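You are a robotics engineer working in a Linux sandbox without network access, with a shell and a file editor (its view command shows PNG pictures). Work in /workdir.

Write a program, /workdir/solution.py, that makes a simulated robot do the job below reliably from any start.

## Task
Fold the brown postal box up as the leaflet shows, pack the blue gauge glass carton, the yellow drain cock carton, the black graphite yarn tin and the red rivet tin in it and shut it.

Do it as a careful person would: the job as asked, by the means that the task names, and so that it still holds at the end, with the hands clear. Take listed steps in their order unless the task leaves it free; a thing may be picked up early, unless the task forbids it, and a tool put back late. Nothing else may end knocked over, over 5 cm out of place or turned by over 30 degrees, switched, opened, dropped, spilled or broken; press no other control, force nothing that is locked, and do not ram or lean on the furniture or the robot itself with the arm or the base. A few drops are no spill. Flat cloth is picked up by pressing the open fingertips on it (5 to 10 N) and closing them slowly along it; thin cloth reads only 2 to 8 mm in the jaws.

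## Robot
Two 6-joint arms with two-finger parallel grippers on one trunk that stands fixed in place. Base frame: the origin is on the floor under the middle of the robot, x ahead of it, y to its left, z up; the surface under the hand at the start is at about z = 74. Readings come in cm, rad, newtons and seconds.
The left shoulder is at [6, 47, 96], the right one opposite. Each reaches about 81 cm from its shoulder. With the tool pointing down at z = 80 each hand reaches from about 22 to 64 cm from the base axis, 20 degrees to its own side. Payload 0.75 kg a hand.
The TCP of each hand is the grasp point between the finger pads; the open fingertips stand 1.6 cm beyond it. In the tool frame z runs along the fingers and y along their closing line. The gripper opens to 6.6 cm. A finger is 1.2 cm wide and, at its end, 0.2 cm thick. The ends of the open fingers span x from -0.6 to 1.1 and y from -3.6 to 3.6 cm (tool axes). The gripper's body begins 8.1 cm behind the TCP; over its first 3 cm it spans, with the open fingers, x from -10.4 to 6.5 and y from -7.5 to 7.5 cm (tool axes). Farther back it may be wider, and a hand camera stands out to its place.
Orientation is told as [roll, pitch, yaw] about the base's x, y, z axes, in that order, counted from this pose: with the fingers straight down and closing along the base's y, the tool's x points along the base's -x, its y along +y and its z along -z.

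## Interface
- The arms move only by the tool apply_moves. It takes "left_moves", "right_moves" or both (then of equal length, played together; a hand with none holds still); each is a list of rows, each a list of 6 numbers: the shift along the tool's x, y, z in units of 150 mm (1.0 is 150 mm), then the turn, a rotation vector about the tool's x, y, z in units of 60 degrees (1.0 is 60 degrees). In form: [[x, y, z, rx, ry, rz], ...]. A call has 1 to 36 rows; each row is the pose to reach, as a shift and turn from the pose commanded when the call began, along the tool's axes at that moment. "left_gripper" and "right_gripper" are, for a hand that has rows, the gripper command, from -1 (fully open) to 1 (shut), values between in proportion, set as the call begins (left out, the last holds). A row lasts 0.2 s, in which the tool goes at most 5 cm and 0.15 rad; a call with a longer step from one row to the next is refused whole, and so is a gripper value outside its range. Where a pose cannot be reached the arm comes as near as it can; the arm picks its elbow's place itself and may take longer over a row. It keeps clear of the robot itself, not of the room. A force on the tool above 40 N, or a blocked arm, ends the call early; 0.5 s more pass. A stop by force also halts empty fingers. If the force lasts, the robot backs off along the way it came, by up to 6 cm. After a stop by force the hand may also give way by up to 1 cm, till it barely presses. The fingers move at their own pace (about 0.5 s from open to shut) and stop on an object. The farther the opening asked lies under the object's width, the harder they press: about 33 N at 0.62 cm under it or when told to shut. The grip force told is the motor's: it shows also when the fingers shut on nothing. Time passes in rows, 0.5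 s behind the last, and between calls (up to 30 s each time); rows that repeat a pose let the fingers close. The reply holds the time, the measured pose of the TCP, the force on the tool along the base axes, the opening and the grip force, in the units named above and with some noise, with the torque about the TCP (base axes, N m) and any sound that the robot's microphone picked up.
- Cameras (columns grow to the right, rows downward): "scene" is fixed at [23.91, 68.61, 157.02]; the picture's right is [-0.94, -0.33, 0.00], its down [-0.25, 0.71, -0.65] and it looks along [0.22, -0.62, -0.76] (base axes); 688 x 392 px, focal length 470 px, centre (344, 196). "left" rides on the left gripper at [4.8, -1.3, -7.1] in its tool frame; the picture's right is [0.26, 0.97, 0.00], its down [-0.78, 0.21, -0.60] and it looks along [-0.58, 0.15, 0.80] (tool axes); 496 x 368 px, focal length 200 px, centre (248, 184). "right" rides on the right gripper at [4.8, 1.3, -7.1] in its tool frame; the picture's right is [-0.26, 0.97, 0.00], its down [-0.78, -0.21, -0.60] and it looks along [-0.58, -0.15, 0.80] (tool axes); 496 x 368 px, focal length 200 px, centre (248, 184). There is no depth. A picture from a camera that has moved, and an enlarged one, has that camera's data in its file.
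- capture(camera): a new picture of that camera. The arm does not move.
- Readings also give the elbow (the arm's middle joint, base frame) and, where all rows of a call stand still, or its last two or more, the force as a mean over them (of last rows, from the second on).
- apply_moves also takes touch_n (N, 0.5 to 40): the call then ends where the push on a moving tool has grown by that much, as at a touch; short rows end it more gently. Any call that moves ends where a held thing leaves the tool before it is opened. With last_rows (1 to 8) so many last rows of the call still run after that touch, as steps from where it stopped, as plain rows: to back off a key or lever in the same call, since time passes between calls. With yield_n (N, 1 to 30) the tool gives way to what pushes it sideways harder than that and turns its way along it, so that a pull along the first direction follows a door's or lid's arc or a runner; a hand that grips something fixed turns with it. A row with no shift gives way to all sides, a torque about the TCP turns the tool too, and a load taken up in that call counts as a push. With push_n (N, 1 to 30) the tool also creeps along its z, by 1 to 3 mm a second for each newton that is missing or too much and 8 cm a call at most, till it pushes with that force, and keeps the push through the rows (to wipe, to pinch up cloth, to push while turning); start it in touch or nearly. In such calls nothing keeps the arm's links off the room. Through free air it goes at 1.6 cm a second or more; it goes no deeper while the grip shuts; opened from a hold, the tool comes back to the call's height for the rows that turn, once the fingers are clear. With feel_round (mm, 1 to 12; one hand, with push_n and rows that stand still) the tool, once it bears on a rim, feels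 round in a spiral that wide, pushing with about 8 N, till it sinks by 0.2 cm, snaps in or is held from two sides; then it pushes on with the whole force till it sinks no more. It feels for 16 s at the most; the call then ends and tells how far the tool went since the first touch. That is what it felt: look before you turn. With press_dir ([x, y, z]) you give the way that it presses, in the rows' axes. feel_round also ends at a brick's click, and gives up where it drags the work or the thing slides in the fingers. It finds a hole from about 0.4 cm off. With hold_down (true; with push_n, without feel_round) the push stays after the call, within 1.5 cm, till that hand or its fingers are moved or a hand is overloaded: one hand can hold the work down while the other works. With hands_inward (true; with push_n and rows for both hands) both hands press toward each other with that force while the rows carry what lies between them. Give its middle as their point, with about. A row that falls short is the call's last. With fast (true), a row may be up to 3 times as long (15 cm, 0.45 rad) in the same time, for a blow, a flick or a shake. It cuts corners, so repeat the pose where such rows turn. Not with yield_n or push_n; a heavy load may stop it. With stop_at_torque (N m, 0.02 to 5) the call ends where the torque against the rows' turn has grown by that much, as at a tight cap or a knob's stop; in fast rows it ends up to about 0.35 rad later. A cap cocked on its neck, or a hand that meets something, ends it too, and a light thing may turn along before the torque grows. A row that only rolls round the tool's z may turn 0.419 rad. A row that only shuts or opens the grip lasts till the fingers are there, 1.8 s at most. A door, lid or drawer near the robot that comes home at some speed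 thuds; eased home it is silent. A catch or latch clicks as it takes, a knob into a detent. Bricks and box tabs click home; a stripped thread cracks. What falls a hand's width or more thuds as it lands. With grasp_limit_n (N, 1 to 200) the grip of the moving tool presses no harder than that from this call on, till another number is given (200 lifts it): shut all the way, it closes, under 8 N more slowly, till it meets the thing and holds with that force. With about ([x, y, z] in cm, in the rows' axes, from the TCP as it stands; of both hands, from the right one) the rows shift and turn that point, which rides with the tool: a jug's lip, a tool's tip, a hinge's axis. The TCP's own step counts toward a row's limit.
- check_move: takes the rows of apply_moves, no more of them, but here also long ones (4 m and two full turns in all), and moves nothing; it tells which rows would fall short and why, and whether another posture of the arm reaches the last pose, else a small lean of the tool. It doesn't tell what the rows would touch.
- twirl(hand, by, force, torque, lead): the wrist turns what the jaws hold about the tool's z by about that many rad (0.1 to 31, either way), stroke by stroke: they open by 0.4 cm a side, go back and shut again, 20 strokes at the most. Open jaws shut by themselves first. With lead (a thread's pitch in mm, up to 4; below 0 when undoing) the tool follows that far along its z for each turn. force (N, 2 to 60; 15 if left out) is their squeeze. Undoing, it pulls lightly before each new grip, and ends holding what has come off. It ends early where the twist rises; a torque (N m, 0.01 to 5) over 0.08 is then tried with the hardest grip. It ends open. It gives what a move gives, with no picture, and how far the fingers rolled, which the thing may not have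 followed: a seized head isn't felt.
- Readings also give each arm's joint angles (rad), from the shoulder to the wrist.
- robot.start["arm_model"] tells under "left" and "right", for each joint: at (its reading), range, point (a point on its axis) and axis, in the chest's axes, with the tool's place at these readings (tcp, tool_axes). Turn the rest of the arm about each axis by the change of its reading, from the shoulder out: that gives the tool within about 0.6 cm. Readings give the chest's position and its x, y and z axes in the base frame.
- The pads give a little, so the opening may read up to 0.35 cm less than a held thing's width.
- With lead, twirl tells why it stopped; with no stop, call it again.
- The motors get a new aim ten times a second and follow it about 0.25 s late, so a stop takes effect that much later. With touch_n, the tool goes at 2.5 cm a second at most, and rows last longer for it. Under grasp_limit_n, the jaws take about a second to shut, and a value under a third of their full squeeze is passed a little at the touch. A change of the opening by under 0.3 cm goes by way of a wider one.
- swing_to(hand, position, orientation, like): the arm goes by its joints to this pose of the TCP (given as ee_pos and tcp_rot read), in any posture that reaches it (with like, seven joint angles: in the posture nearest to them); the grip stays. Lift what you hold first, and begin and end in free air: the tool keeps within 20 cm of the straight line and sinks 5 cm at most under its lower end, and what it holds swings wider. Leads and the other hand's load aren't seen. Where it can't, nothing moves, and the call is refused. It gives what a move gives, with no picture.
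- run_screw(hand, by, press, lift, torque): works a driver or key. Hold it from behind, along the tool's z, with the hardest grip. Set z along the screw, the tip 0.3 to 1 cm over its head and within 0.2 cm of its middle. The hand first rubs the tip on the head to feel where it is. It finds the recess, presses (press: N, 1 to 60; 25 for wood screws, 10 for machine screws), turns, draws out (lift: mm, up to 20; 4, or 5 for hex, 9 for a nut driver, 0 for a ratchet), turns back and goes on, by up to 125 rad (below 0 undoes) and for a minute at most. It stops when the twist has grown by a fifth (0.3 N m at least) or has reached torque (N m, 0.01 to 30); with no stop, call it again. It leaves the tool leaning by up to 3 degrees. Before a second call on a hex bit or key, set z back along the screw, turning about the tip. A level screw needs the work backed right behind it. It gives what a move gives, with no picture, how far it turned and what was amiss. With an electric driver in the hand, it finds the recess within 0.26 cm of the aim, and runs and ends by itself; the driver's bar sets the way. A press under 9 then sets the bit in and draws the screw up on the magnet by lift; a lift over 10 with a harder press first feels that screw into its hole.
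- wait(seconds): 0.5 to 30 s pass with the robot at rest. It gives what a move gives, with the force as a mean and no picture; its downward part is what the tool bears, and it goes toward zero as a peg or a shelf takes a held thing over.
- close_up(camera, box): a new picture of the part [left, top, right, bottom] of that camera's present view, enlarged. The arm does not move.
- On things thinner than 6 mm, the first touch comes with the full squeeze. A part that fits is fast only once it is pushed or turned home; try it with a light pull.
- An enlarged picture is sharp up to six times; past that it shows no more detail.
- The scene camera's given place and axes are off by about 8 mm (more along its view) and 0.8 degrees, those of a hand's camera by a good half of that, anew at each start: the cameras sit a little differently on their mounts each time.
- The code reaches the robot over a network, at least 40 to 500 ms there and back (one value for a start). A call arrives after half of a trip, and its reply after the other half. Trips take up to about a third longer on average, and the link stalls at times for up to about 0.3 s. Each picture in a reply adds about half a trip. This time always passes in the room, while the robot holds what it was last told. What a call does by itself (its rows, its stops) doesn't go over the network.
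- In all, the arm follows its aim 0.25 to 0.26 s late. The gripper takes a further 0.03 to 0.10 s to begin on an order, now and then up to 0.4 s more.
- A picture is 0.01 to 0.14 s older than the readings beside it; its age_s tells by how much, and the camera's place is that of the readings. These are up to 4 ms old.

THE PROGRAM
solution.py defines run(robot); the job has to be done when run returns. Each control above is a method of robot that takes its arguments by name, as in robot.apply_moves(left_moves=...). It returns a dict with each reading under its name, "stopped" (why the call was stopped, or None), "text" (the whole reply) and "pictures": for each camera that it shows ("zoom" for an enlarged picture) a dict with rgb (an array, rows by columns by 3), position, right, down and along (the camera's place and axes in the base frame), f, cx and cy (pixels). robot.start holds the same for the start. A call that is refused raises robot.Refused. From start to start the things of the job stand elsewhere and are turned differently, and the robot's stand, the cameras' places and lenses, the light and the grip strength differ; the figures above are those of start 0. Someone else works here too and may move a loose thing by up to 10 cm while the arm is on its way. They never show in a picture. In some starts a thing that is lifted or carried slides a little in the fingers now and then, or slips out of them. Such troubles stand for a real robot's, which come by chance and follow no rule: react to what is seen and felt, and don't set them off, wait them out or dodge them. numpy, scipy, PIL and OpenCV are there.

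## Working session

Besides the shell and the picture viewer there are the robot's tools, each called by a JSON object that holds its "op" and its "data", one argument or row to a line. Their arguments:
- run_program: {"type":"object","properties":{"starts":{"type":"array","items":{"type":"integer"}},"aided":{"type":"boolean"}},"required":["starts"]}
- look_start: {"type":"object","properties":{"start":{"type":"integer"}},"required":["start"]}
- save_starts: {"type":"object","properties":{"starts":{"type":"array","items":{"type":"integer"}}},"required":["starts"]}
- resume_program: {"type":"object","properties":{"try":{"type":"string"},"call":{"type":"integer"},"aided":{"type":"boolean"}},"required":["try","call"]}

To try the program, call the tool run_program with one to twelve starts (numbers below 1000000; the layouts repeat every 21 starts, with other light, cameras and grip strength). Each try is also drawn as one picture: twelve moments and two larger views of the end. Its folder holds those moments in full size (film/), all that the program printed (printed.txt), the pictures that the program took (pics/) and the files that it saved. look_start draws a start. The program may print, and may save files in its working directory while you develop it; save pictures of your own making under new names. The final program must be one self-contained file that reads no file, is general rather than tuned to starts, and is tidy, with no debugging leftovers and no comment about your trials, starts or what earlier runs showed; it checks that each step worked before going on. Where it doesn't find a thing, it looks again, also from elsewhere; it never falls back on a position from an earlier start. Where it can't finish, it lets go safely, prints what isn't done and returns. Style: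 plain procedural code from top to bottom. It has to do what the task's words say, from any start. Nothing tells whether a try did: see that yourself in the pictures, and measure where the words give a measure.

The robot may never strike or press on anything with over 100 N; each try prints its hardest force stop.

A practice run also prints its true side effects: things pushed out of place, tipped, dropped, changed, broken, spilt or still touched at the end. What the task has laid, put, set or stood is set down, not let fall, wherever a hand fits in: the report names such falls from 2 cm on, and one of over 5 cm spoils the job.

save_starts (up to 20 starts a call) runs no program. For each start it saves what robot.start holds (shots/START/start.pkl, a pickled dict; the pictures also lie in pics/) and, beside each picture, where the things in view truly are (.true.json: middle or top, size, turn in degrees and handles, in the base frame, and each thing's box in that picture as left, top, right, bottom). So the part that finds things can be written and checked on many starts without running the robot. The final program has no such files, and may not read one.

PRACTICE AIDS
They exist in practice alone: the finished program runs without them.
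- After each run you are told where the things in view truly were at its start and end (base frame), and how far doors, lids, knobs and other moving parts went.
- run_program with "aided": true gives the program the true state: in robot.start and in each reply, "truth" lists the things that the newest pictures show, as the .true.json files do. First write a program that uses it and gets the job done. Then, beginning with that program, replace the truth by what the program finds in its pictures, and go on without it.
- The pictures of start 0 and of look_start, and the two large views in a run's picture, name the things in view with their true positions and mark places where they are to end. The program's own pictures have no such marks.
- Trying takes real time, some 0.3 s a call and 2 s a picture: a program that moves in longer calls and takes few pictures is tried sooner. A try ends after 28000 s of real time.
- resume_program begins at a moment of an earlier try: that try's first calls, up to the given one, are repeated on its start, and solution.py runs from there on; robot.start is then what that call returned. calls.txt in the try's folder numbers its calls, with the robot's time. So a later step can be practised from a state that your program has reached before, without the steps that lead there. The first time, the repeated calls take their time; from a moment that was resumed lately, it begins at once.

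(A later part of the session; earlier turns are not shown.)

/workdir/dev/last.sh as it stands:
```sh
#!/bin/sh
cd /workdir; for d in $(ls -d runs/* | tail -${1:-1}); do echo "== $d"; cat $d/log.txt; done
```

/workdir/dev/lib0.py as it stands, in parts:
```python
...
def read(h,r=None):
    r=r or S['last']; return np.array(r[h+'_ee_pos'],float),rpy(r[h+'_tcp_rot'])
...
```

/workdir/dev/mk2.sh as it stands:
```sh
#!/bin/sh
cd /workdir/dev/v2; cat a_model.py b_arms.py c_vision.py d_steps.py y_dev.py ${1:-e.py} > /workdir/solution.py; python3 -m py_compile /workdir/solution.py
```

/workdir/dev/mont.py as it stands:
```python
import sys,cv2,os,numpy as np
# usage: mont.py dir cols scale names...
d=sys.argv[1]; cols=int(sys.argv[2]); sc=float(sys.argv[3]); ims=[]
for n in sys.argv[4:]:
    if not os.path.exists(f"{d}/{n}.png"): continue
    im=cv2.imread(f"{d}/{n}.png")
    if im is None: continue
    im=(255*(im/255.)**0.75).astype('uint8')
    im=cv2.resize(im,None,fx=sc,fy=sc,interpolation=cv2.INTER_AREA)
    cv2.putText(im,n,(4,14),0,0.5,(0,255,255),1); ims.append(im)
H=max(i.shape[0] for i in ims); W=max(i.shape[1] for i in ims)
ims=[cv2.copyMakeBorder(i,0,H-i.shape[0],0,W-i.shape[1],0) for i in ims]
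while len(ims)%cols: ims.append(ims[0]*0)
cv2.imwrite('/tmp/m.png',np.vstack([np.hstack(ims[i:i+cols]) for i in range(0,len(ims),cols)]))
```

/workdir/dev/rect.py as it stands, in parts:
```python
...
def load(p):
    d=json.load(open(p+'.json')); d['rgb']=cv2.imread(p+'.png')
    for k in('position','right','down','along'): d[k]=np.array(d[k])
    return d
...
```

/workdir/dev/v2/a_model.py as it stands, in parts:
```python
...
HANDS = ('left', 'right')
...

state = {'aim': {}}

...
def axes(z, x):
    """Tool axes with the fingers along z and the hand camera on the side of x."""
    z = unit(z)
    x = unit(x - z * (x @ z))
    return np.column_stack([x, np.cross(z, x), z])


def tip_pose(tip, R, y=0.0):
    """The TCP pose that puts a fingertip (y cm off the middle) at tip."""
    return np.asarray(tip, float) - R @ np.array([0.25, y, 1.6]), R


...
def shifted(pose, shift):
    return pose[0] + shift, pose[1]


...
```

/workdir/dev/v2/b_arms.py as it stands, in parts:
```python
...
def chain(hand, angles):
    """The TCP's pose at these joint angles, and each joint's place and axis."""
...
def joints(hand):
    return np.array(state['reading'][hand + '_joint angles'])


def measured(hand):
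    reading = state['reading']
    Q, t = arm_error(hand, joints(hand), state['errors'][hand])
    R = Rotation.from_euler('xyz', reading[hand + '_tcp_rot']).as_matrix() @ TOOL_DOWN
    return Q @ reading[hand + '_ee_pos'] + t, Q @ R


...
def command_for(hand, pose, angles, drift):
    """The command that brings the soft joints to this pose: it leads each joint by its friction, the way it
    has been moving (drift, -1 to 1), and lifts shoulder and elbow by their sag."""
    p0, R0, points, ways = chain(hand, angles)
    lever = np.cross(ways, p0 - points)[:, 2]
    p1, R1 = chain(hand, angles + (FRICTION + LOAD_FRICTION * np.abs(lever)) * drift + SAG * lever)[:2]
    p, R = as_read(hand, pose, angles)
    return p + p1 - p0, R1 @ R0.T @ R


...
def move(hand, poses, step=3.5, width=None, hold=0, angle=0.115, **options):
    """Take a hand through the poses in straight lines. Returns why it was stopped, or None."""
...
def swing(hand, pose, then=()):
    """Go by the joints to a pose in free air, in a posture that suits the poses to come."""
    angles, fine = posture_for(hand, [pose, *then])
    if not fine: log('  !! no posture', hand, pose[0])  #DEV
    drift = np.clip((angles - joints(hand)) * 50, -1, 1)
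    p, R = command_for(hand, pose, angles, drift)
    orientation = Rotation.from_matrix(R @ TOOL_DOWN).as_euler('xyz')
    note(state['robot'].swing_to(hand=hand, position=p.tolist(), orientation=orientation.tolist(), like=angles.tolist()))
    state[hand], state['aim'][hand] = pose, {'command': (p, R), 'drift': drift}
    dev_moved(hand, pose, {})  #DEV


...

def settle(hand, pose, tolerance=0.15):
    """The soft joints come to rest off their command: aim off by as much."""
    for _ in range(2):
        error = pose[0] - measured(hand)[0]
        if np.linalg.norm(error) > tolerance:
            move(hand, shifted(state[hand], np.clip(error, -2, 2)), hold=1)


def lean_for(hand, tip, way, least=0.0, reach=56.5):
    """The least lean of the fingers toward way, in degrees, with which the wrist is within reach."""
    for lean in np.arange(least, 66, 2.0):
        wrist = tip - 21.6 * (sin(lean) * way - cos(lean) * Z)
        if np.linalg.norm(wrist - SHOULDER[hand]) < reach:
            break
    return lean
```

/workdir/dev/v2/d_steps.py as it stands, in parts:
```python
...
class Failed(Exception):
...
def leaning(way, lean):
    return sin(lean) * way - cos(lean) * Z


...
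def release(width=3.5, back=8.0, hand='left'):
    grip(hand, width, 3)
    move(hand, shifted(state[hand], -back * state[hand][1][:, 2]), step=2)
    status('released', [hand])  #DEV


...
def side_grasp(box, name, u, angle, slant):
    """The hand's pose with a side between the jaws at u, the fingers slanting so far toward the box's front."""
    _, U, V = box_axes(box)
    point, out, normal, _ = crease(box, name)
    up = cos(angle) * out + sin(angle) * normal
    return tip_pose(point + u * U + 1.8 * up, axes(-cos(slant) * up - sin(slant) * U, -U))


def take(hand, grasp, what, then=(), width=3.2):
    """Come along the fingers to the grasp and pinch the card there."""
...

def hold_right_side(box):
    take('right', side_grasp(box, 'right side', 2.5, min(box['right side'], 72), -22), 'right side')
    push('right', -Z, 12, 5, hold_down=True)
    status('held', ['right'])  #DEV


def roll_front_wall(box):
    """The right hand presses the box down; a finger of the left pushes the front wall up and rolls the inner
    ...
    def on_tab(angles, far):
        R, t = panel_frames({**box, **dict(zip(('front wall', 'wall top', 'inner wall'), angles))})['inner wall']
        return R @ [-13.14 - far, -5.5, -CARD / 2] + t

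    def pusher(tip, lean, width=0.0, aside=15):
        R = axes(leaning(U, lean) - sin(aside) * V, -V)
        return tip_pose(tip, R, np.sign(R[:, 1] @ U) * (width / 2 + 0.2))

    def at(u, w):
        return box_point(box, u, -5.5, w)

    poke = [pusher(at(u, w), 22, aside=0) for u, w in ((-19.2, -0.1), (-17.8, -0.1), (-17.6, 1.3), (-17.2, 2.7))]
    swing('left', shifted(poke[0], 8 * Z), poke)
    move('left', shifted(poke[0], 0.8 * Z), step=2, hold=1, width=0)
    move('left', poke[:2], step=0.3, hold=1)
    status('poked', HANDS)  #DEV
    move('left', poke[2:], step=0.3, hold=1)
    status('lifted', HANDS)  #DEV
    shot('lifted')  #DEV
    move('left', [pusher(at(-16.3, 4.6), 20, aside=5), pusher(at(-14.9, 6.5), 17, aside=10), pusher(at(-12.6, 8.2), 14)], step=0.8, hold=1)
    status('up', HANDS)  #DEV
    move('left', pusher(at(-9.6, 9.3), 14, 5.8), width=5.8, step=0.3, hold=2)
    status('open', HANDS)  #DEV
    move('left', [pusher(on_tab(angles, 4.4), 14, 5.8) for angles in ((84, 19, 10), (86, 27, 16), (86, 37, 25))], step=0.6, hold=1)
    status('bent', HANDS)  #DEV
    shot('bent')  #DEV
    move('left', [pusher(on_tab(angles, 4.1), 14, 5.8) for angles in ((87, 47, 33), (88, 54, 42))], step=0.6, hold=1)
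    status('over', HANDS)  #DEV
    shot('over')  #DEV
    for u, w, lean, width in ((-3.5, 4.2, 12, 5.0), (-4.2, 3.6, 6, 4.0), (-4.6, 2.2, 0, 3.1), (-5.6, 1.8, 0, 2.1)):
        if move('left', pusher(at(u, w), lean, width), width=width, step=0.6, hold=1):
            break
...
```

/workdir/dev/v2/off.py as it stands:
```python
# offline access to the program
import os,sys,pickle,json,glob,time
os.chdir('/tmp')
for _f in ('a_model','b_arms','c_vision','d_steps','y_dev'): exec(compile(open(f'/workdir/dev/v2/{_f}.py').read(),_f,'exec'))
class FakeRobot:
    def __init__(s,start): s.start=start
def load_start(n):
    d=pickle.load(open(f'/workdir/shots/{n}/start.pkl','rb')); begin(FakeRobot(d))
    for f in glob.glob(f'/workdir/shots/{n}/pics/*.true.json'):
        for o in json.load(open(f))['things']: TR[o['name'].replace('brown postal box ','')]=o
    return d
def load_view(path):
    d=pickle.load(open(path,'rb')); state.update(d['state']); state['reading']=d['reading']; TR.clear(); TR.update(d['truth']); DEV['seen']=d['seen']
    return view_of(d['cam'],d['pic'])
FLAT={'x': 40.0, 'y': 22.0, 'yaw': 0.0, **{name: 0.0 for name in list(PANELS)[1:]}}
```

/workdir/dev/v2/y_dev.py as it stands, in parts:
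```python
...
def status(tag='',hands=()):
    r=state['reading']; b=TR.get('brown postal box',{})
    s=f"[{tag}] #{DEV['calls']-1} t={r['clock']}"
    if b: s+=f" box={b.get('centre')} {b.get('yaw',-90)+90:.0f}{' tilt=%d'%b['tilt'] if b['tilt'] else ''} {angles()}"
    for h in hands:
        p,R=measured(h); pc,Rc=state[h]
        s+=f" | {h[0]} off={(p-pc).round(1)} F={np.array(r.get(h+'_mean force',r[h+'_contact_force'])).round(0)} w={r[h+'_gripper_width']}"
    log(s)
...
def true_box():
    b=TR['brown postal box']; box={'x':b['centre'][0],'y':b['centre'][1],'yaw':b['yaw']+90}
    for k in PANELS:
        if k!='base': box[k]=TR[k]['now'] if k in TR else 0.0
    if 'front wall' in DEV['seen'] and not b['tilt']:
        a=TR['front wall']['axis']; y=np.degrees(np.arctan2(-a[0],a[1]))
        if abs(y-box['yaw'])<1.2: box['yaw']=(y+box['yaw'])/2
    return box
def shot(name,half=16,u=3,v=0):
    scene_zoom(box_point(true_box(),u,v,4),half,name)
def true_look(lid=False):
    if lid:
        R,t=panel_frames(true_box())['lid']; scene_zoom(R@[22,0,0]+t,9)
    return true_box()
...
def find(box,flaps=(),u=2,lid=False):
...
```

```bash
cd /workdir; sh dev/last.sh | cut -c1-230; python3 dev/mont.py $(ls -d runs/*|tail -1) 3 0.6 lifted bent over down squeezed c
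```

```text
== runs/044_start10
resumed 277.5 277.5
[around] #144 t=282.0 box=[38.1, 30.5, 74.2] -1 ls=68 rs=74 lfe=79 lbe=79 rbe=77 | l off=[-0.2  0.1 -0.1] F=[-3.  1.  4.] w=3.17
[placed] #146 t=287.0 box=[38.2, 19.5, 74.4] -6 tilt=2 ls=68 rs=73 lfe=79 lbe=73 rbe=76 fw=2 | l off=[-0.2 -0.   0. ] F=[-10.   3.   4.] w=0.21
[released] #148 t=290.1 box=[38.2, 19.5, 74.2] -6 ls=68 rs=73 lfe=79 lbe=73 rbe=76 | l off=[ 0.1  0.  -0.2] F=[ 0. -0. -7.] w=2.48
   seen 38.3 19.5 -6.6 ls=68 rs=73 lfe=79 rfe=78 lbe=73 rbe=76 76 | true 38.2 19.5 -6.2 ls=68 rs=73 lfe=79 rfe=78 lbe=73 rbe=76
[around] #153 t=297.9 box=[38.2, 19.5, 74.2] -6 rs=73 rfe=78 lbe=73 rbe=76 | r off=[-0.  -0.1 -0.1] F=[ -8. -16.   4.] w=3.21
[held] #155 t=301.6 box=[38.5, 19.9, 74.1] -6 rs=71 rfe=78 lbe=73 rbe=76 | r off=[ 0.3  0.4 -0. ] F=[ -6. -13.  11.] w=0.19Traceback (most recent call last):
  File "/workdir/dev/mont.py", line 11, in <module>
    H=max(i.shape[0] for i in ims); W=max(i.shape[1] for i in ims)
ValueError: max() iterable argument is empty
```

View /tmp/m.png

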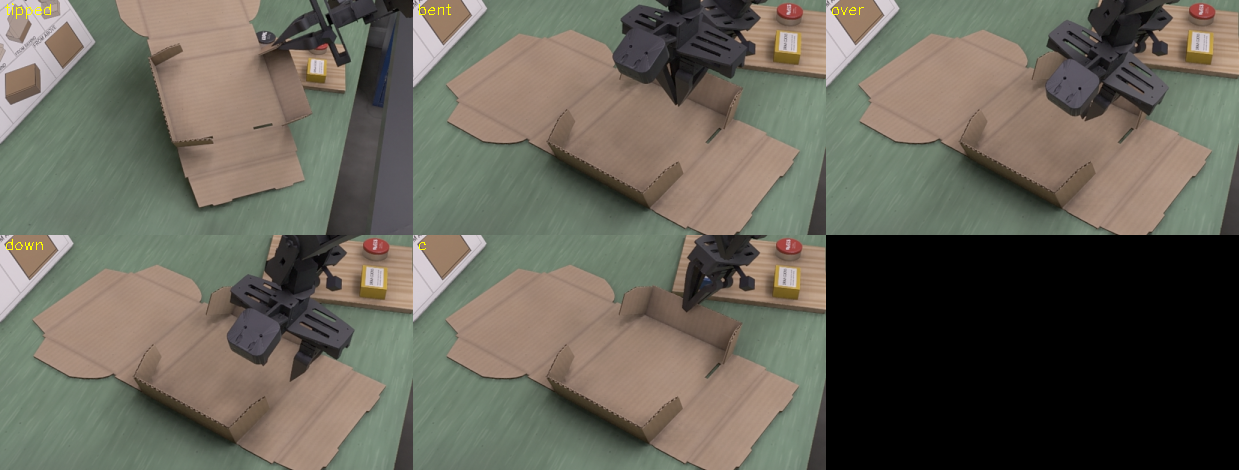

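```bash
cd /workdir/dev/v2; python3 - <<'E'
s=open('d_steps.py').read()
s=s.replace('''def hold_right_side(box):
    take('right', side_grasp(box, 'right side', 2.5, min(box['right side'], 72), -22), 'right side')
''','''def hold_right_side(box, goal):
    take('right', side_grasp(box, 'right side', 2.5, min(box['right side'], 72), -22), 'right side')
    move('right', [shifted(state['right'], 0.3 * Z), shifted(side_grasp(goal, 'right side', 2.5, 72, -22), 0.3 * Z)], step=1.0, hold=1)
    status('placed', ['right'])  #DEV
''')
open('d_steps.py','w').write(s)
E
cat > e.py <<'E'
RESUME='/workdir/runs/044_start10'
def body():
    box=true_look()
    goal={**box,'x':41.3,'y':18.6,'yaw':0}
    hold_right_side(box,goal)
    box=true_look()
    roll_front_wall(box)
    release(3.5, 9)
    box=find(true_box(),())
    shot('c'); status('end')
E
sh ../mk2.sh; tail -14 /workdir/runs/044_start10/calls.txt; cat /workdir/runs/03[89]*/log.txt | grep -i cam | head -30
```

```text
140 277.5 s wait
141 279.4 s swing_to
142 282.0 s apply_moves
143 283.8 s apply_moves
144 287.0 s apply_moves
145 288.5 s apply_moves
146 290.1 s apply_moves
147 291.8 s swing_to
148 293.1 s wait
149 293.3 s capture
150 295.4 s swing_to
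151 297.9 s apply_moves
152 299.6 s apply_moves
153 301.6 s apply_moves
```

{"op": "resume_program", "data": {
  "try": "runs/044_start10",
  "call": 148,
  "aided": true
}}

```text
start 10: the program crashed; ended at 304 s after 6 calls; force stops 0; side effects: post box right side is still touched; picture: runs/045_start10/film.png
truly, at the start (base frame, cm): brown postal box middle [42.6, 28.2, 74.1], turned -63.0 degrees; blue gauge glass carton middle [43.2, -1.3, 76.0], turned -82.0 degrees; brown postal box inside top [42.8, 28.2, 74.3], turned -63.0 degrees; yellow drain cock carton middle [31.6, -2.5, 76.0], turned -82.0 degrees; black graphite yarn tin middle [44.5, -10.4, 75.9], turned -82.0 degrees; red rivet tin middle [32.9, -11.6, 75.9], turned -82.0 degrees; order board middle [37.6, -5.9, 74.5], turned -82.0 degrees; brown postal box front wall middle [33.6, 23.6, 74.1], turned to -0.0 degrees (shut 90.0, open 0.0); brown postal box wall top middle [31.2, 22.3, 74.1], turned to -0.0 degrees (shut 90.0, open 0.0); brown postal box inner wall middle [28.8, 21.1, 74.1], turned to -0.0 degrees (shut 90.0, open 0.0); brown postal box right front ear middle [39.2, 12.3, 74.1], turned to -0.0 degrees (shut 90.0, open 0.0); brown postal box right side middle [48.3, 17.0, 74.1], turned to 0.0 degrees (shut 90.0, open 0.0); brown postal box left front ear middle [27.8, 34.7, 74.1], turned to -0.0 degrees (shut 90.0, open 0.0); brown postal box left side middle [36.9, 39.4, 74.1], turned to 0.0 degrees (shut 90.0, open 0.0); brown postal box back wall middle [51.6, 32.7, 74.1], turned to -0.0 degrees (shut 90.0, open 0.0); brown postal box right back ear middle [57.2, 21.5, 74.1], turned to 0.0 degrees (shut 90.0, open 0.0)
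truly, at the end (base frame, cm): brown postal box middle [41.6, 19.2, 74.1], turned -90.0 degrees; blue gauge glass carton middle [43.2, -1.3, 76.0], turned -82.0 degrees; brown postal box inside top [41.8, 19.2, 74.3], turned -90.0 degrees; yellow drain cock carton middle [31.6, -2.5, 76.0], turned -82.0 degrees; red rivet tin middle [32.9, -11.6, 75.9], turned -82.0 degrees; brown postal box right side middle [41.6, 8.2, 76.4], turned to 70.7 degrees (shut 90.0, open 0.0); brown postal box right back ear middle [49.6, 10.7, 77.3], turned to 76.5 degrees (shut 90.0, open 0.0); brown postal box right front ear middle [33.7, 10.9, 77.4], turned to 77.8 degrees (shut 90.0, open 0.0); brown postal box back wall middle [51.7, 19.2, 74.1], turned to 0.1 degrees (shut 90.0, open 0.0); order board middle [37.6, -5.9, 74.5], turned -82.0 degrees; brown postal box front wall middle [31.5, 19.2, 74.2], turned to 0.8 degrees (shut 90.0, open 0.0); brown postal box right lid wing middle [61.5, 7.6, 74.2], turned to 1.3 degrees (shut 90.0, open 0.0); brown postal box wall top middle [28.8, 19.2, 74.2], turned to 0.0 degrees (shut 90.0, open 0.0); brown postal box left back ear middle [49.7, 27.8, 77.3], turned to 72.8 degrees (shut 90.0, open 0.0); brown postal box lid middle [61.2, 19.2, 74.2], turned to -0.0 degrees (shut 90.0, open 0.0); brown postal box inner wall middle [26.1, 19.2, 74.3], turned to -0.0 degrees (shut 90.0, open 0.0)
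truly, parts that move: brown postal box front wall turns from 90 (shut) to 0 (open) degrees: -0 at the start, -0 to 1.5 on the way, 0.8 at the end; brown postal box wall top turns from 90 (shut) to 0 (open) degrees: -0 at the start, -0 to -0 on the way, 0 at the end; brown postal box inner wall turns from 90 (shut) to 0 (open) degrees: -0 at the start, -0 to -0 on the way, -0 at the end; brown postal box right front ear turns from 90 (shut) to 0 (open) degrees: -0 at the start, -0 to 77.9 on the way, 77.8 at the end; brown postal box right side turns from 90 (shut) to 0 (open) degrees: 0 at the start, 0 to 73.5 on the way, 70.7 at the end; brown postal box left front ear turns from 90 (shut) to 0 (open) degrees: -0 at the start, -0 to 78.9 on the way, 78.8 at the end; brown postal box left side turns from 90 (shut) to 0 (open) degrees: 0 at the start, 0 to 67.7 on the way, 67.6 at the end; brown postal box back wall turns from 90 (shut) to 0 (open) degrees: -0 at the start, -1.4 to 0.1 on the way, 0.1 at the end
Traceback (most recent call last):
  File "solution.py", line 950, in run
    try: body()
         ~~~~^^
  File "solution.py", line 967, in body
    roll_front_wall(box)
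    ~~~~~~~~~~~~~~~^^^^^
  File "solution.py", line 849, in roll_front_wall
    swing('left', shifted(poke[0], 8 * Z), poke)
    ~~~~~^^^^^^^^^^^^^^^^^^^^^^^^^^^^^^^^^^^^^^^
  File "solution.py", line 299, in swing
    note(state['robot'].swing_to(hand=hand, position=p.tolist(), orientation=orientation.tolist(), like=angles.tolist()))
         ~~~~~~~~~~~~~~~~~~~~~~~^^^^^^^^^^^^^^^^^^^^^^^^^^^^^^^^^^^^^^^^^^^^^^^^^^^^^^^^^^^^^^^^^^^^^^^^^^^^^^^^^^^^^^^^
Refused: it found no way there; nothing moved
```

```bash
cd /workdir; sh dev/last.sh | cut -c1-230; python3 dev/mont.py $(ls -d runs/*|tail -1) 3 0.6 lifted bent over down squeezed c; cat runs/039*/log.txt runs/040*/log.txt | grep -i cam | cut -c1-150 | head -20
```

```text
== runs/045_start10
resumed 293.1 293.1
[around] #153 t=297.5 box=[38.2, 19.5, 74.2] -6 rs=73 rfe=78 lbe=73 rbe=76 | r off=[-0.1 -0.3 -0. ] F=[ -8. -15.   4.] w=3.21
[placed] #155 t=301.4 box=[41.3, 18.6, 74.3] 0 tilt=1 rs=71 rfe=78 lbe=73 rbe=76 | r off=[-0.   0.1 -0.1] F=[-11. -17.   3.] w=0.19
[held] #156 t=303.4 box=[41.6, 19.2, 74.1] 0 rs=71 rfe=78 lbe=73 rbe=76 | r off=[ 0.3  0.5 -0.4] F=[ -9. -15.  11.] w=0.19
left 19 cam-V -20 [18.0, 18.0] row 1: the arm would meet the robot's body; short 
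left 19 cam-V 0 [21.0, 20.0] row 1: the arm would meet the robot's body; short 
left 19 cam-V 20 [32, 30.0] row 1: joint 6 at its end (1 is at the shoulder); 
left 19 cam-U -20 [18.0, 19.0] row 1: the arm would meet the robot's body; short 
left 19 cam-U 0 [21.0, 20.0] row 1: the arm would meet the robot's body; short 
left 19 cam-U 20 [27.0, 22.0] row 1: the arm would meet the robot's body; short 
left 19 cam+U -20 [19.0, 19.0] row 1: the arm would meet the robot's body; short 
left 19 cam+U 0 [21.0, 20.0] row 1: the arm would meet the robot's body; short 
left 19 cam+U 20 [32, 22.0] row 1: the arm would meet the robot's body; short 
left 30 cam-V -20 [18.0, 18.0] row 1: the arm would meet the robot's body; short 
left 30 cam-V 0 [21.0, 20.0] row 1: the arm would meet the robot's body; short 
left 30 cam-V 20 [32, 29.0] row 1: joint 6 at its end (1 is at the shoulder); 
left 30 cam-U -20 [18.0, 19.0] row 1: the arm would meet the robot's body; short 
left 30 cam-U 0 [21.0, 20.0] row 1: the arm would meet the robot's body; short 
left 30 cam-U 20 [27.0, 22.0] row 1: the arm would meet the robot's body; short 
left 30 cam+U -20 [19.0, 19.0] row 1: the arm would meet the robot's body; short 
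left 30 cam+U 0 [21.0, 20.0] row 1: the arm would meet the robot's body; short 
left 30 cam+U 20 [32, 22.0] row 1: the arm would meet the robot's body; short 
refused right cam-V -20
right 12 cam-V 0 [26.0, 20.0] row 1: the arm would meet the robot's body; short Traceback (most recent call last):
  File "/workdir/dev/mont.py", line 11, in <module>
    H=max(i.shape[0] for i in ims); W=max(i.shape[1] for i in ims)
ValueError: max() iterable argument is empty
```

View /tmp/m.png

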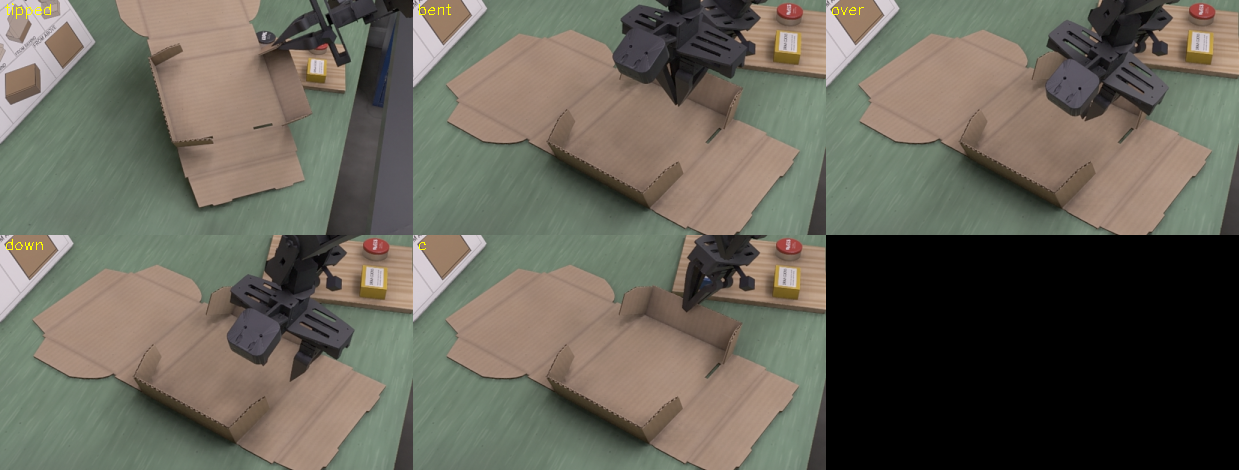

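```bash
cd /workdir/dev/v2; rm /tmp/m.png; python3 - <<'E'
s=open('d_steps.py').read()
i=s.index("    poke = [pusher(at(u, w), 22"); j=s.index("    status('open', HANDS)")
s=s[:i]+'''    R = axes(leaning(U, 8), -V)
    poke = [tip_pose(at(u, w), R, -2.5 * np.sign(R[:, 1] @ U)) for u, w in (
        (-19.2, -0.1), (-17.8, -0.1), (-17.7, 1.3), (-17.4, 2.9), (-16.5, 4.7), (-15.0, 6.4), (-12.4, 8.2), (-10.2, 8.8))]
    swing('left', shifted(poke[0], 8 * Z), poke)
    move('left', shifted(poke[0], 0.8 * Z), step=2, hold=1, width=5)
    move('left', poke[:2], step=0.3, hold=1)
    status('poked', HANDS)  #DEV
    move('left', poke[2:4], step=0.3, hold=1)
    status('lifted', HANDS)  #DEV
    shot('lifted')  #DEV
    move('left', poke[4:], step=0.8, hold=1)
    status('raised', HANDS)  #DEV
    back = [shifted(pose, -0.6 * U) for pose in poke[:3:-1]]
    move('left', back + [shifted(back[-1], 6 * Z)], step=1.2)
    status('back', HANDS)  #DEV
    move('left', pusher(at(-18.4, 10), 0), width=0, hold=2)
    move('left', pusher(at(-18.4, 3.4), 0), step=1.5, hold=1)
    move('left', [pusher(at(u, w), 0) for u, w in ((-16.9, 4.0), (-15.2, 6.2), (-12.7, 8.2))], step=0.8, hold=1)
    status('up', HANDS)  #DEV
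    move('left', pusher(at(-9.7, 9.2), 4, 5.8), width=5.8, step=0.3, hold=2)
'''+s[j:]
s=s.replace("[pusher(on_tab(angles, 4.4), 14, 5.8)","[pusher(on_tab(angles, 4.4), 10, 5.8)")
open('d_steps.py','w').write(s)
E
cat > e.py <<'E'
RESUME='/workdir/runs/044_start10'
def body():
    box=true_look()
    goal={**box,'x':41.3,'y':18.6,'yaw':0}
    hold_right_side(box,goal)
    box=true_look()
    roll_front_wall(box)
    release(3.5, 9)
    box=find(true_box(),())
    shot('c'); status('end')
E
sh ../mk2.sh
```

```text
(no output)
```

{"op": "resume_program", "data": {
  "try": "runs/044_start10",
  "call": 148,
  "aided": true
}}

```text
start 10: the program ran to its end; ended at 349 s after 33 calls; force stops 0; side effects: post box right side is still touched; picture: runs/046_start10/film.png
truly, at the start (base frame, cm): brown postal box middle [42.6, 28.2, 74.1], turned -63.0 degrees; blue gauge glass carton middle [43.2, -1.3, 76.0], turned -82.0 degrees; brown postal box inside top [42.8, 28.2, 74.3], turned -63.0 degrees; yellow drain cock carton middle [31.6, -2.5, 76.0], turned -82.0 degrees; black graphite yarn tin middle [44.5, -10.4, 75.9], turned -82.0 degrees; red rivet tin middle [32.9, -11.6, 75.9], turned -82.0 degrees; order board middle [37.6, -5.9, 74.5], turned -82.0 degrees; brown postal box front wall middle [33.6, 23.6, 74.1], turned to -0.0 degrees (shut 90.0, open 0.0); brown postal box wall top middle [31.2, 22.3, 74.1], turned to -0.0 degrees (shut 90.0, open 0.0); brown postal box inner wall middle [28.8, 21.1, 74.1], turned to -0.0 degrees (shut 90.0, open 0.0); brown postal box right front ear middle [39.2, 12.3, 74.1], turned to -0.0 degrees (shut 90.0, open 0.0); brown postal box right side middle [48.3, 17.0, 74.1], turned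 to 0.0 degrees (shut 90.0, open 0.0); brown postal box left front ear middle [27.8, 34.7, 74.1], turned to -0.0 degrees (shut 90.0, open 0.0); brown postal box left side middle [36.9, 39.4, 74.1], turned to 0.0 degrees (shut 90.0, open 0.0); brown postal box back wall middle [51.6, 32.7, 74.1], turned to -0.0 degrees (shut 90.0, open 0.0); brown postal box right back ear middle [57.2, 21.5, 74.1], turned to 0.0 degrees (shut 90.0, open 0.0)
truly, at the end (base frame, cm): brown postal box middle [41.7, 19.5, 74.1], turned -89.0 degrees; blue gauge glass carton middle [43.2, -1.3, 76.0], turned -82.0 degrees; brown postal box inside top [41.9, 19.5, 74.3], turned -89.0 degrees; yellow drain cock carton middle [31.6, -2.5, 76.0], turned -82.0 degrees; black graphite yarn tin middle [44.5, -10.4, 75.9], turned -82.0 degrees; red rivet tin middle [32.9, -11.6, 75.9], turned -82.0 degrees; brown postal box right side middle [41.8, 8.5, 76.4], turned to 69.7 degrees (shut 90.0, open 0.0); brown postal box right back ear middle [49.7, 11.1, 77.3], turned to 76.5 degrees (shut 90.0, open 0.0); brown postal box right front ear middle [33.9, 11.1, 77.4], turned to 78.1 degrees (shut 90.0, open 0.0); brown postal box back wall middle [51.8, 19.6, 74.1], turned to 0.1 degrees (shut 90.0, open 0.0); order board middle [37.6, -5.9, 74.5], turned -82.0 degrees; brown postal box front wall middle [31.6, 19.4, 74.2], turned to 0.7 degrees (shut 90.0, open 0.0); brown postal box right lid wing middle [61.8, 8.2, 74.2], turned to 1.2 degrees (shut 90.0, open 0.0); brown postal box wall top middle [28.9, 19.3, 74.2], turned to 0.0 degrees (shut 90.0, open 0.0); brown postal box left back ear middle [49.7, 28.3, 77.3], turned to 72.8 degrees (shut 90.0, open 0.0); brown postal box lid middle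 [61.3, 19.7, 74.2], turned to -0.1 degrees (shut 90.0, open 0.0)
truly, parts that move: brown postal box front wall turns from 90 (shut) to 0 (open) degrees: -0 at the start, -0 to 1 on the way, 0.7 at the end; brown postal box wall top turns from 90 (shut) to 0 (open) degrees: -0 at the start, -0 to -0 on the way, 0 at the end; brown postal box inner wall turns from 90 (shut) to 0 (open) degrees: -0 at the start, -0 to -0 on the way, -0 at the end; brown postal box right front ear turns from 90 (shut) to 0 (open) degrees: -0 at the start, -0 to 90.5 on the way, 78.1 at the end; brown postal box right side turns from 90 (shut) to 0 (open) degrees: 0 at the start, 0 to 73.3 on the way, 69.7 at the end; brown postal box left front ear turns from 90 (shut) to 0 (open) degrees: -0 at the start, -0 to 78.8 on the way, 78.7 at the end; brown postal box left side turns from 90 (shut) to 0 (open) degrees: 0 at the start, 0 to 67.6 on the way, 67.5 at the end; brown postal box back wall turns from 90 (shut) to 0 (open) degrees: -0 at the start, -0.3 to 0.1 on the way, 0.1 at the end
```

```bash
cd /workdir; sh dev/last.sh | cut -c1-230; python3 dev/mont.py $(ls -d runs/*|tail -1) 3 0.6 lifted bent over down squeezed c
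```

```text
== runs/046_start10
resumed 293.1 293.1
[around] #153 t=297.5 box=[38.2, 19.5, 74.2] -6 rs=73 rfe=78 lbe=73 rbe=76 | r off=[-0.  -0.2 -0.1] F=[ -8. -15.   4.] w=3.21
[placed] #155 t=301.4 box=[41.2, 18.6, 74.3] 0 tilt=1 rs=71 rfe=78 lbe=73 rbe=76 | r off=[-0.1  0.1 -0.1] F=[-11. -18.   3.] w=0.19
[held] #156 t=303.4 box=[41.5, 19.2, 74.1] 0 rs=71 rfe=78 lbe=73 rbe=76 | r off=[ 0.3  0.6 -0.3] F=[-10. -15.  11.] w=0.19
  text ["left hand out of reach, approached as far as the arm can: row 4 (row 4: the arm would meet the robot's body; short by 1.3 cm and 0.0 rad)", 'stops so far: 1, the hardest at 40 N']
  !! short left [-1.42 -0.08  1.79] 0deg goal [25.98 13.87 75.83] #159
  text ["left hand out of reach, approached as far as the arm can: row 2 (row 2: the arm would meet the robot's body; short by 0.4 cm and 0.0 rad)", 'stops so far: 1, the hardest at 40 N']
[poked] #159 t=308.4 box=[41.6, 19.3, 74.1] 0 rs=70 lfe=79 rfe=78 rbe=76 | l off=[0. 0. 0.] F=[-2.  4.  5.] w=5.0 | r off=[ 0.4  0.7 -0.3] F=[ -9. -15.  15.] w=0.19
  text ['stops so far: 1, the hardest at 40 N']
[lifted] #160 t=311.8 box=[41.6, 19.3, 74.1] 0 rs=70 lfe=79 rfe=78 rbe=76 | l off=[ 0.1 -0.1  0.2] F=[-0.  1. -8.] w=5.0 | r off=[ 0.4  0.7 -0.3] F=[ -7. -12.  14.] w=0.19
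[raised] #162 t=315.8 box=[41.6, 19.3, 74.1] 0 rs=70 lfe=79 rfe=78 rbe=76 | l off=[ 0.1 -0.2  0.4] F=[-6.  9.  1.] w=5.0 | r off=[ 0.4  0.7 -0.3] F=[ -5. -10.  13.] w=0.19
[back] #163 t=319.2 box=[41.6, 19.4, 74.1] 1 rs=70 lfe=79 rfe=78 rbe=76 | l off=[-0.2 -0.   0.1] F=[ 0. -1. -8.] w=5.0 | r off=[ 0.4  0.8 -0.4] F=[-4. -6. 13.] w=0.19
[up] #166 t=326.4 box=[41.6, 19.4, 74.1] 1 rs=70 lfe=79 rfe=78 rbe=76 | l off=[ 0.2 -0.2  0.3] F=[-0. -0. -8.] w=0.0 | r off=[ 0.5  0.8 -0.4] F=[-2. -2. 13.] w=0.19
[open] #167 t=328.2 box=[41.6, 19.4, 74.1] 1 rs=70 lfe=79 rfe=78 rbe=76 | l off=[ 0.1 -0.2  0.3] F=[ 7. -9. -4.] w=5.83 | r off=[ 0.5  0.8 -0.4] F=[-2. -3. 14.] w=0.19
[bent] #168 t=331.6 box=[41.6, 19.4, 74.1] 1 rs=70 lfe=79 rfe=78 rbe=76 | l off=[ 0.1 -0.3  0.5] F=[-5.  6.  3.] w=5.83 | r off=[ 0.5  0.8 -0.4] F=[-2. -2. 14.] w=0.19
[over] #170 t=334.0 box=[41.6, 19.4, 74.1] 1 ls=68 rs=70 lfe=79 rfe=78 rbe=76 | l off=[-0.1 -0.1  0.4] F=[-2.  1.  4.] w=5.83 | r off=[ 0.4  0.8 -0.4] F=[-2. -3. 14.] w=0.19
[down 4.2] #172 t=335.8 box=[41.6, 19.4, 74.1] 1 ls=68 rs=70 lfe=79 rfe=78 rbe=76 | l off=[ 0.2 -0.2  0.4] F=[-6.  6.  4.] w=5.01 | r off=[ 0.4  0.8 -0.4] F=[-2. -4. 14.] w=0.19
[down 3.6] #173 t=336.9 box=[41.6, 19.5, 74.1] 1 ls=68 rs=70 lfe=79 rfe=79 rbe=76 | l off=[ 0.2 -0.3  0.4] F=[-7.  6.  4.] w=4.06 | r off=[ 0.5  0.8 -0.4] F=[-2. -5. 14.] w=0.19
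[down 2.2] #175 t=338.6 box=[41.7, 19.5, 74.1] 1 ls=68 rs=70 lfe=79 rfe=84 rbe=76 | l off=[ 0.2 -0.3  0.5] F=[-8.  7.  3.] w=3.14 | r off=[ 0.5  0.8 -0.4] F=[-4. -5. 14.] w=0.19
[down 1.8] #176 t=339.9 box=[41.7, 19.5, 74.1] 1 ls=68 rs=70 lfe=79 rfe=86 rbe=76 | l off=[ 0.3 -0.3  0.4] F=[-3.  1.  3.] w=2.14 | r off=[ 0.5  0.8 -0.4] F=[-4. -5. 14.] w=0.19
[squeezed] #177 t=341.7 box=[41.7, 19.5, 74.1] 1 ls=68 rs=70 lfe=79 rfe=90 rbe=76 | l off=[ 0.3 -0.3  0.4] F=[ 6. -6.  1.] w=0.19 | r off=[ 0.5  0.8 -0.4] F=[-3. -4. 14.] w=0.19
[released] #180 t=345.3 box=[41.7, 19.5, 74.1] 1 rs=70 lfe=79 rfe=78 rbe=76 | l off=[0.2 0.1 0.3] F=[ 4. -3. -6.] w=3.5
   seen 41.7 19.6 0.6 ls=68 rs=70 lfe=79 rfe=78 lbe=73 rbe=76 75 | true 41.7 19.5 0.8 ls=68 rs=70 lfe=79 rfe=78 lbe=73 rbe=76
[end] #184 t=348.4 box=[41.7, 19.5, 74.1] 1 rs=70 rfe=78 lbe=73 rbe=76
```

View /tmp/m.png

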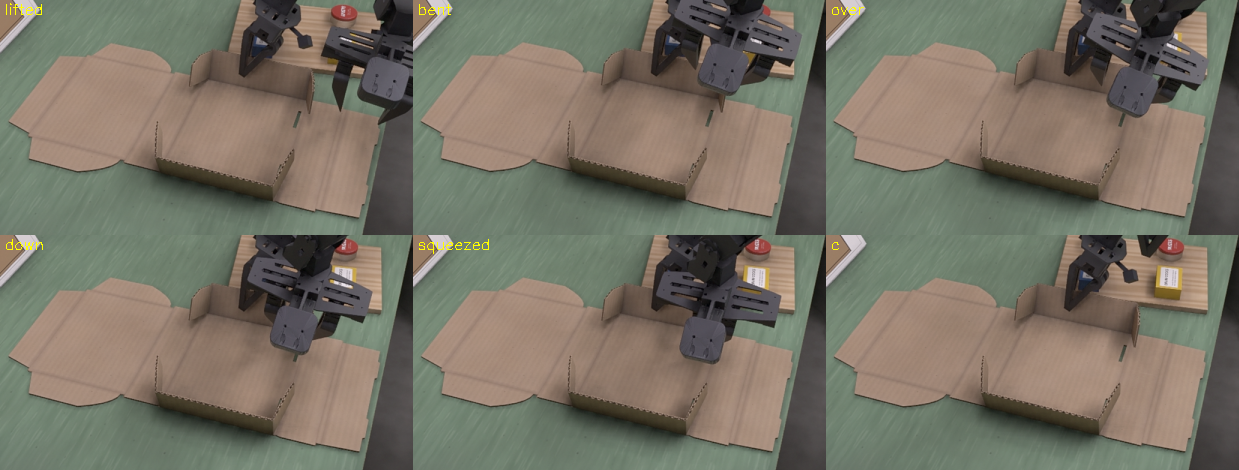

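```bash
cd /workdir; ls runs/*/fr.pkl; cat > /tmp/fr.py <<'E'
exec(open('/workdir/dev/v2/off.py').read())
for f in glob.glob('/workdir/runs/*/fr.pkl'):
    n=int(f.split('start')[1].split('/')[0]); load_start(n%21)
    data=pickle.load(open(f,'rb'))
    for hand in HANDS:
        for j in (0,1,3,4,5,6):
            A=[];b=[]
            for h,kind,q0,qd,q,F in data:
                if h!=hand or kind!='move' or abs(qd[j]-q0[j])<0.03: continue
                p,R,pts,ways=chain(hand,qd)
                lev=lambda P:np.cross(ways[j],P-pts[j])[2]
                s=np.sign(qd[j]-q0[j])
                A.append([1,s,lev(p),s*abs(lev(p)),lev(pts[5]),lev(pts[3])]); b.append((qd[j]-q[j])*1e3)
            A=np.array(A);b=np.array(b); out=[]
            for cols in ([1],[2,3],[1,2,3],[0,1,2],[1,2,4,5],[0,1,2,3,4,5]):
                if j not in(1,3) and cols not in([1],[0,1,2]): continue
                x=np.linalg.lstsq(A[:,cols],b,rcond=None)[0]; out.append(f"{x} {np.std(b-A[:,cols]@x):.1f}")
            print(n,hand,j,len(b),' | '.join(out))
E
python3 /tmp/fr.py
```

```text
runs/038_start10/fr.pkl
runs/038_start3/fr.pkl
3 left 0 27 [2.79] 2.5 | [0.82 2.94 0.  ] 2.5
3 left 1 27 [10.13] 4.5 | [0.34 0.27] 2.8 | [1.73 0.33 0.22] 2.8 | [ 5.93 10.59  0.47] 3.0 | [11.22  0.46 -0.33  0.53] 2.8 | [-2.12  1.07  0.35  0.27 -0.29  0.69] 2.1
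3 left 3 30 [7.64] 3.0 | [0.23 0.24] 3.3 | [20.41  0.23 -0.44] 2.9 | [-15.96   7.11  -0.31] 2.8 | [7.12 0.08 0.19 0.  ] 3.0 | [-14.31  15.32  -0.41  -0.28   0.2    0.  ] 2.7
3 left 4 31 [2.86] 6.4 | [-1.42  1.16  1.84] 5.9
3 left 5 32 [3.07] 4.1 | [2.29 2.63 0.64] 3.8
3 left 6 32 [2.62] 7.7 | [   2.      2.85 -431.96] 7.7
3 right 0 26 [2.03] 2.0 | [0.13 2.04 0.  ] 2.0
3 right 1 30 [14.78] 4.8 | [0.38 0.27] 2.5 | [-0.99  0.38  0.29] 2.5 | [ 1.53 13.98  0.41] 3.4 | [14.27  0.22  0.13  0.13] 3.2 | [ 2.54 -0.86  0.25  0.29  0.26 -0.09] 2.3
3 right 3 25 [9.12] 4.1 | [0.23 0.29] 4.5 | [14.97  0.23 -0.14] 4.2 | [-13.25  10.04  -0.16] 4.0 | [ 9.65 -0.14  0.48  0.  ] 3.9 | [ 0.9  12.41 -0.13 -0.08  0.49  0.  ] 3.9
3 right 4 31 [5.93] 7.1 | [-1.13  8.41 -1.77] 6.7
3 right 5 31 [2.77] 4.3 | [4.05 2.46 0.5 ] 3.9
3 right 6 34 [5.2] 6.9 | [  -1.21    5.33 -529.64] 6.9
10 left 0 27 [1.58] 2.6 | [-0.44  1.5   0.  ] 2.6
10 left 1 26 [10.62] 5.2 | [0.34 0.27] 3.7 | [-2.98  0.35  0.34] 3.7 | [ 2.99 10.63  0.4 ] 4.3 | [11.04  0.3  -0.05  0.24] 4.3 | [ 5.55 -3.94  0.45  0.38  0.03  0.03] 3.6
10 left 3 30 [9.28] 4.3 | [0.24 0.3 ] 4.5 | [16.38  0.23 -0.25] 4.3 | [-9.55  8.79 -0.09] 4.3 | [ 8.54 -0.19  0.52  0.  ] 4.2 | [-10.78  10.56  -0.57  -0.07   0.55   0.  ] 4.1
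10 left 4 31 [0.79] 8.0 | [ 0.3  -1.04  2.17] 7.5
10 left 5 32 [4.44] 4.4 | [2.5  4.   0.63] 4.2
10 left 6 31 [2.16] 7.6 | [    2.42     2.26 -1444.18] 7.5
10 right 0 26 [2.3] 2.3 | [0.95 2.37 0.  ] 2.3
10 right 1 30 [14.21] 5.4 | [0.34 0.26] 3.0 | [-2.02  0.34  0.3 ] 3.0 | [ 7.57 13.67  0.47] 3.7 | [13.78  0.4  -0.25  0.42] 3.6 | [12.52 -2.61  0.55  0.32  0.14 -0.25] 2.8
10 right 3 25 [8.33] 4.1 | [0.31 0.28] 4.7 | [21.28  0.31 -0.34] 4.2 | [-19.12   9.58  -0.24] 3.8 | [ 8.98 -0.25  0.71  0.  ] 3.6 | [ 4.58 17.58 -0.18 -0.25  0.8   0.  ] 3.4
10 right 4 31 [4.06] 4.6 | [0.38 3.21 0.6 ] 4.6
10 right 5 30 [5.04] 4.4 | [3.78 4.91 0.35] 4.2
10 right 6 34 [3.29] 5.3 | [   2.67    2.87 1063.22] 5.2
```

```bash
cd /workdir/dev/v2; python3 - <<'E'
s=open('a_model.py').read()
s=s.replace("state = {'aim': {}}","state = {'aim': {}, 'trim': {hand: np.zeros(3) for hand in HANDS}}")
open('a_model.py','w').write(s)
s=open('b_arms.py').read()
s=s.replace("return p + p1 - p0, R1 @ R0.T @ R","return p + p1 - p0 + state['trim'][hand], R1 @ R0.T @ R")
s=s.replace("    drift = np.clip((angles - joints(hand)) * 50, -1, 1)\n","    drift, state['trim'][hand] = np.clip((angles - joints(hand)) * 50, -1, 1), np.zeros(3)\n")
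i=s.index('def settle'); j=s.index('def lean_for')
s=s[:i]+'''def trim(hand):
    """The hand stands in free air: from now on aim off by as much as it misses its place."""
    state['trim'][hand] = np.clip(state['trim'][hand] + state[hand][0] - measured(hand)[0], -1, 1)


'''+s[j:]
open('b_arms.py','w').write(s)
s=open('d_steps.py').read()
s=s.replace("R = axes(leaning(U, 8), -V)","R = axes(leaning(U, 3), -V)").replace("-2.5 * np.sign(R[:, 1] @ U)","-3.3 * np.sign(R[:, 1] @ U)").replace("(-19.2, -0.1), (-17.8, -0.1)","(-19.0, -0.1), (-17.8, -0.1)")
s=s.replace("step=2, hold=1, width=5)\n","step=2, hold=1, width=6.6)\n    trim('left')\n")
s=s.replace("    move('left', pusher(at(-18.4, 3.4), 0), step=1.5, hold=1)\n","    move('left', pusher(at(-18.4, 3.4), 0), step=1.5, hold=1)\n    trim('left')\n")
open('d_steps.py','w').write(s)
E
sed -i "s/'x':41.3/'x':41.6/" e.py; sh ../mk2.sh
```

```text
(no output)
```

{"op": "resume_program", "data": {
  "try": "runs/044_start10",
  "call": 148,
  "aided": true
}}

```text
start 10: the program ran to its end; ended at 349 s after 33 calls; force stops 0; side effects: post box right side is still touched; picture: runs/047_start10/film.png
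truly, at the start (base frame, cm): brown postal box middle [42.6, 28.2, 74.1], turned -63.0 degrees; blue gauge glass carton middle [43.2, -1.3, 76.0], turned -82.0 degrees; brown postal box inside top [42.8, 28.2, 74.3], turned -63.0 degrees; yellow drain cock carton middle [31.6, -2.5, 76.0], turned -82.0 degrees; black graphite yarn tin middle [44.5, -10.4, 75.9], turned -82.0 degrees; red rivet tin middle [32.9, -11.6, 75.9], turned -82.0 degrees; order board middle [37.6, -5.9, 74.5], turned -82.0 degrees; brown postal box front wall middle [33.6, 23.6, 74.1], turned to -0.0 degrees (shut 90.0, open 0.0); brown postal box wall top middle [31.2, 22.3, 74.1], turned to -0.0 degrees (shut 90.0, open 0.0); brown postal box inner wall middle [28.8, 21.1, 74.1], turned to -0.0 degrees (shut 90.0, open 0.0); brown postal box right front ear middle [39.2, 12.3, 74.1], turned to -0.0 degrees (shut 90.0, open 0.0); brown postal box right side middle [48.3, 17.0, 74.1], turned to 0.0 degrees (shut 90.0, open 0.0); brown postal box left front ear middle [27.8, 34.7, 74.1], turned to -0.0 degrees (shut 90.0, open 0.0); brown postal box left side middle [36.9, 39.4, 74.1], turned to 0.0 degrees (shut 90.0, open 0.0); brown postal box back wall middle [51.6, 32.7, 74.1], turned to -0.0 degrees (shut 90.0, open 0.0); brown postal box right back ear middle [57.2, 21.5, 74.1], turned to 0.0 degrees (shut 90.0, open 0.0)
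truly, at the end (base frame, cm): brown postal box middle [42.2, 19.3, 74.1], turned -90.0 degrees; blue gauge glass carton middle [43.2, -1.3, 76.0], turned -82.0 degrees; brown postal box inside top [42.4, 19.3, 74.3], turned -90.0 degrees; yellow drain cock carton middle [31.6, -2.5, 76.0], turned -82.0 degrees; black graphite yarn tin middle [44.5, -10.4, 75.9], turned -82.0 degrees; red rivet tin middle [32.9, -11.6, 75.9], turned -82.0 degrees; brown postal box right side middle [42.3, 8.3, 76.4], turned to 69.8 degrees (shut 90.0, open 0.0); brown postal box right back ear middle [50.2, 10.8, 77.3], turned to 76.4 degrees (shut 90.0, open 0.0); brown postal box right front ear middle [34.3, 11.0, 77.4], turned to 78.1 degrees (shut 90.0, open 0.0); brown postal box back wall middle [52.3, 19.3, 74.1], turned to 0.1 degrees (shut 90.0, open 0.0); order board middle [37.6, -5.9, 74.5], turned -82.0 degrees; brown postal box front wall middle [32.2, 19.3, 74.2], turned to 0.7 degrees (shut 90.0, open 0.0); brown postal box right lid wing middle [62.2, 7.8, 74.2], turned to 1.2 degrees (shut 90.0, open 0.0); brown postal box wall top middle [29.4, 19.3, 74.2], turned to 0.0 degrees (shut 90.0, open 0.0); brown postal box left back ear middle [50.3, 28.0, 77.3], turned to 72.8 degrees (shut 90.0, open 0.0); brown postal box lid middle [61.9, 19.4, 74.2], turned to -0.1 degrees (shut 90.0, open 0.0)
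truly, parts that move: brown postal box front wall turns from 90 (shut) to 0 (open) degrees: -0 at the start, -0 to 1 on the way, 0.7 at the end; brown postal box wall top turns from 90 (shut) to 0 (open) degrees: -0 at the start, -0 to -0 on the way, 0 at the end; brown postal box inner wall turns from 90 (shut) to 0 (open) degrees: -0 at the start, -0 to -0 on the way, -0 at the end; brown postal box right front ear turns from 90 (shut) to 0 (open) degrees: -0 at the start, -0 to 89 on the way, 78.1 at the end; brown postal box right side turns from 90 (shut) to 0 (open) degrees: 0 at the start, 0 to 73.3 on the way, 69.8 at the end; brown postal box left front ear turns from 90 (shut) to 0 (open) degrees: -0 at the start, -0 to 78.8 on the way, 78.7 at the end; brown postal box left side turns from 90 (shut) to 0 (open) degrees: 0 at the start, 0 to 67.6 on the way, 67.5 at the end; brown postal box back wall turns from 90 (shut) to 0 (open) degrees: -0 at the start, -0.1 to 0.1 on the way, 0.1 at the end
```

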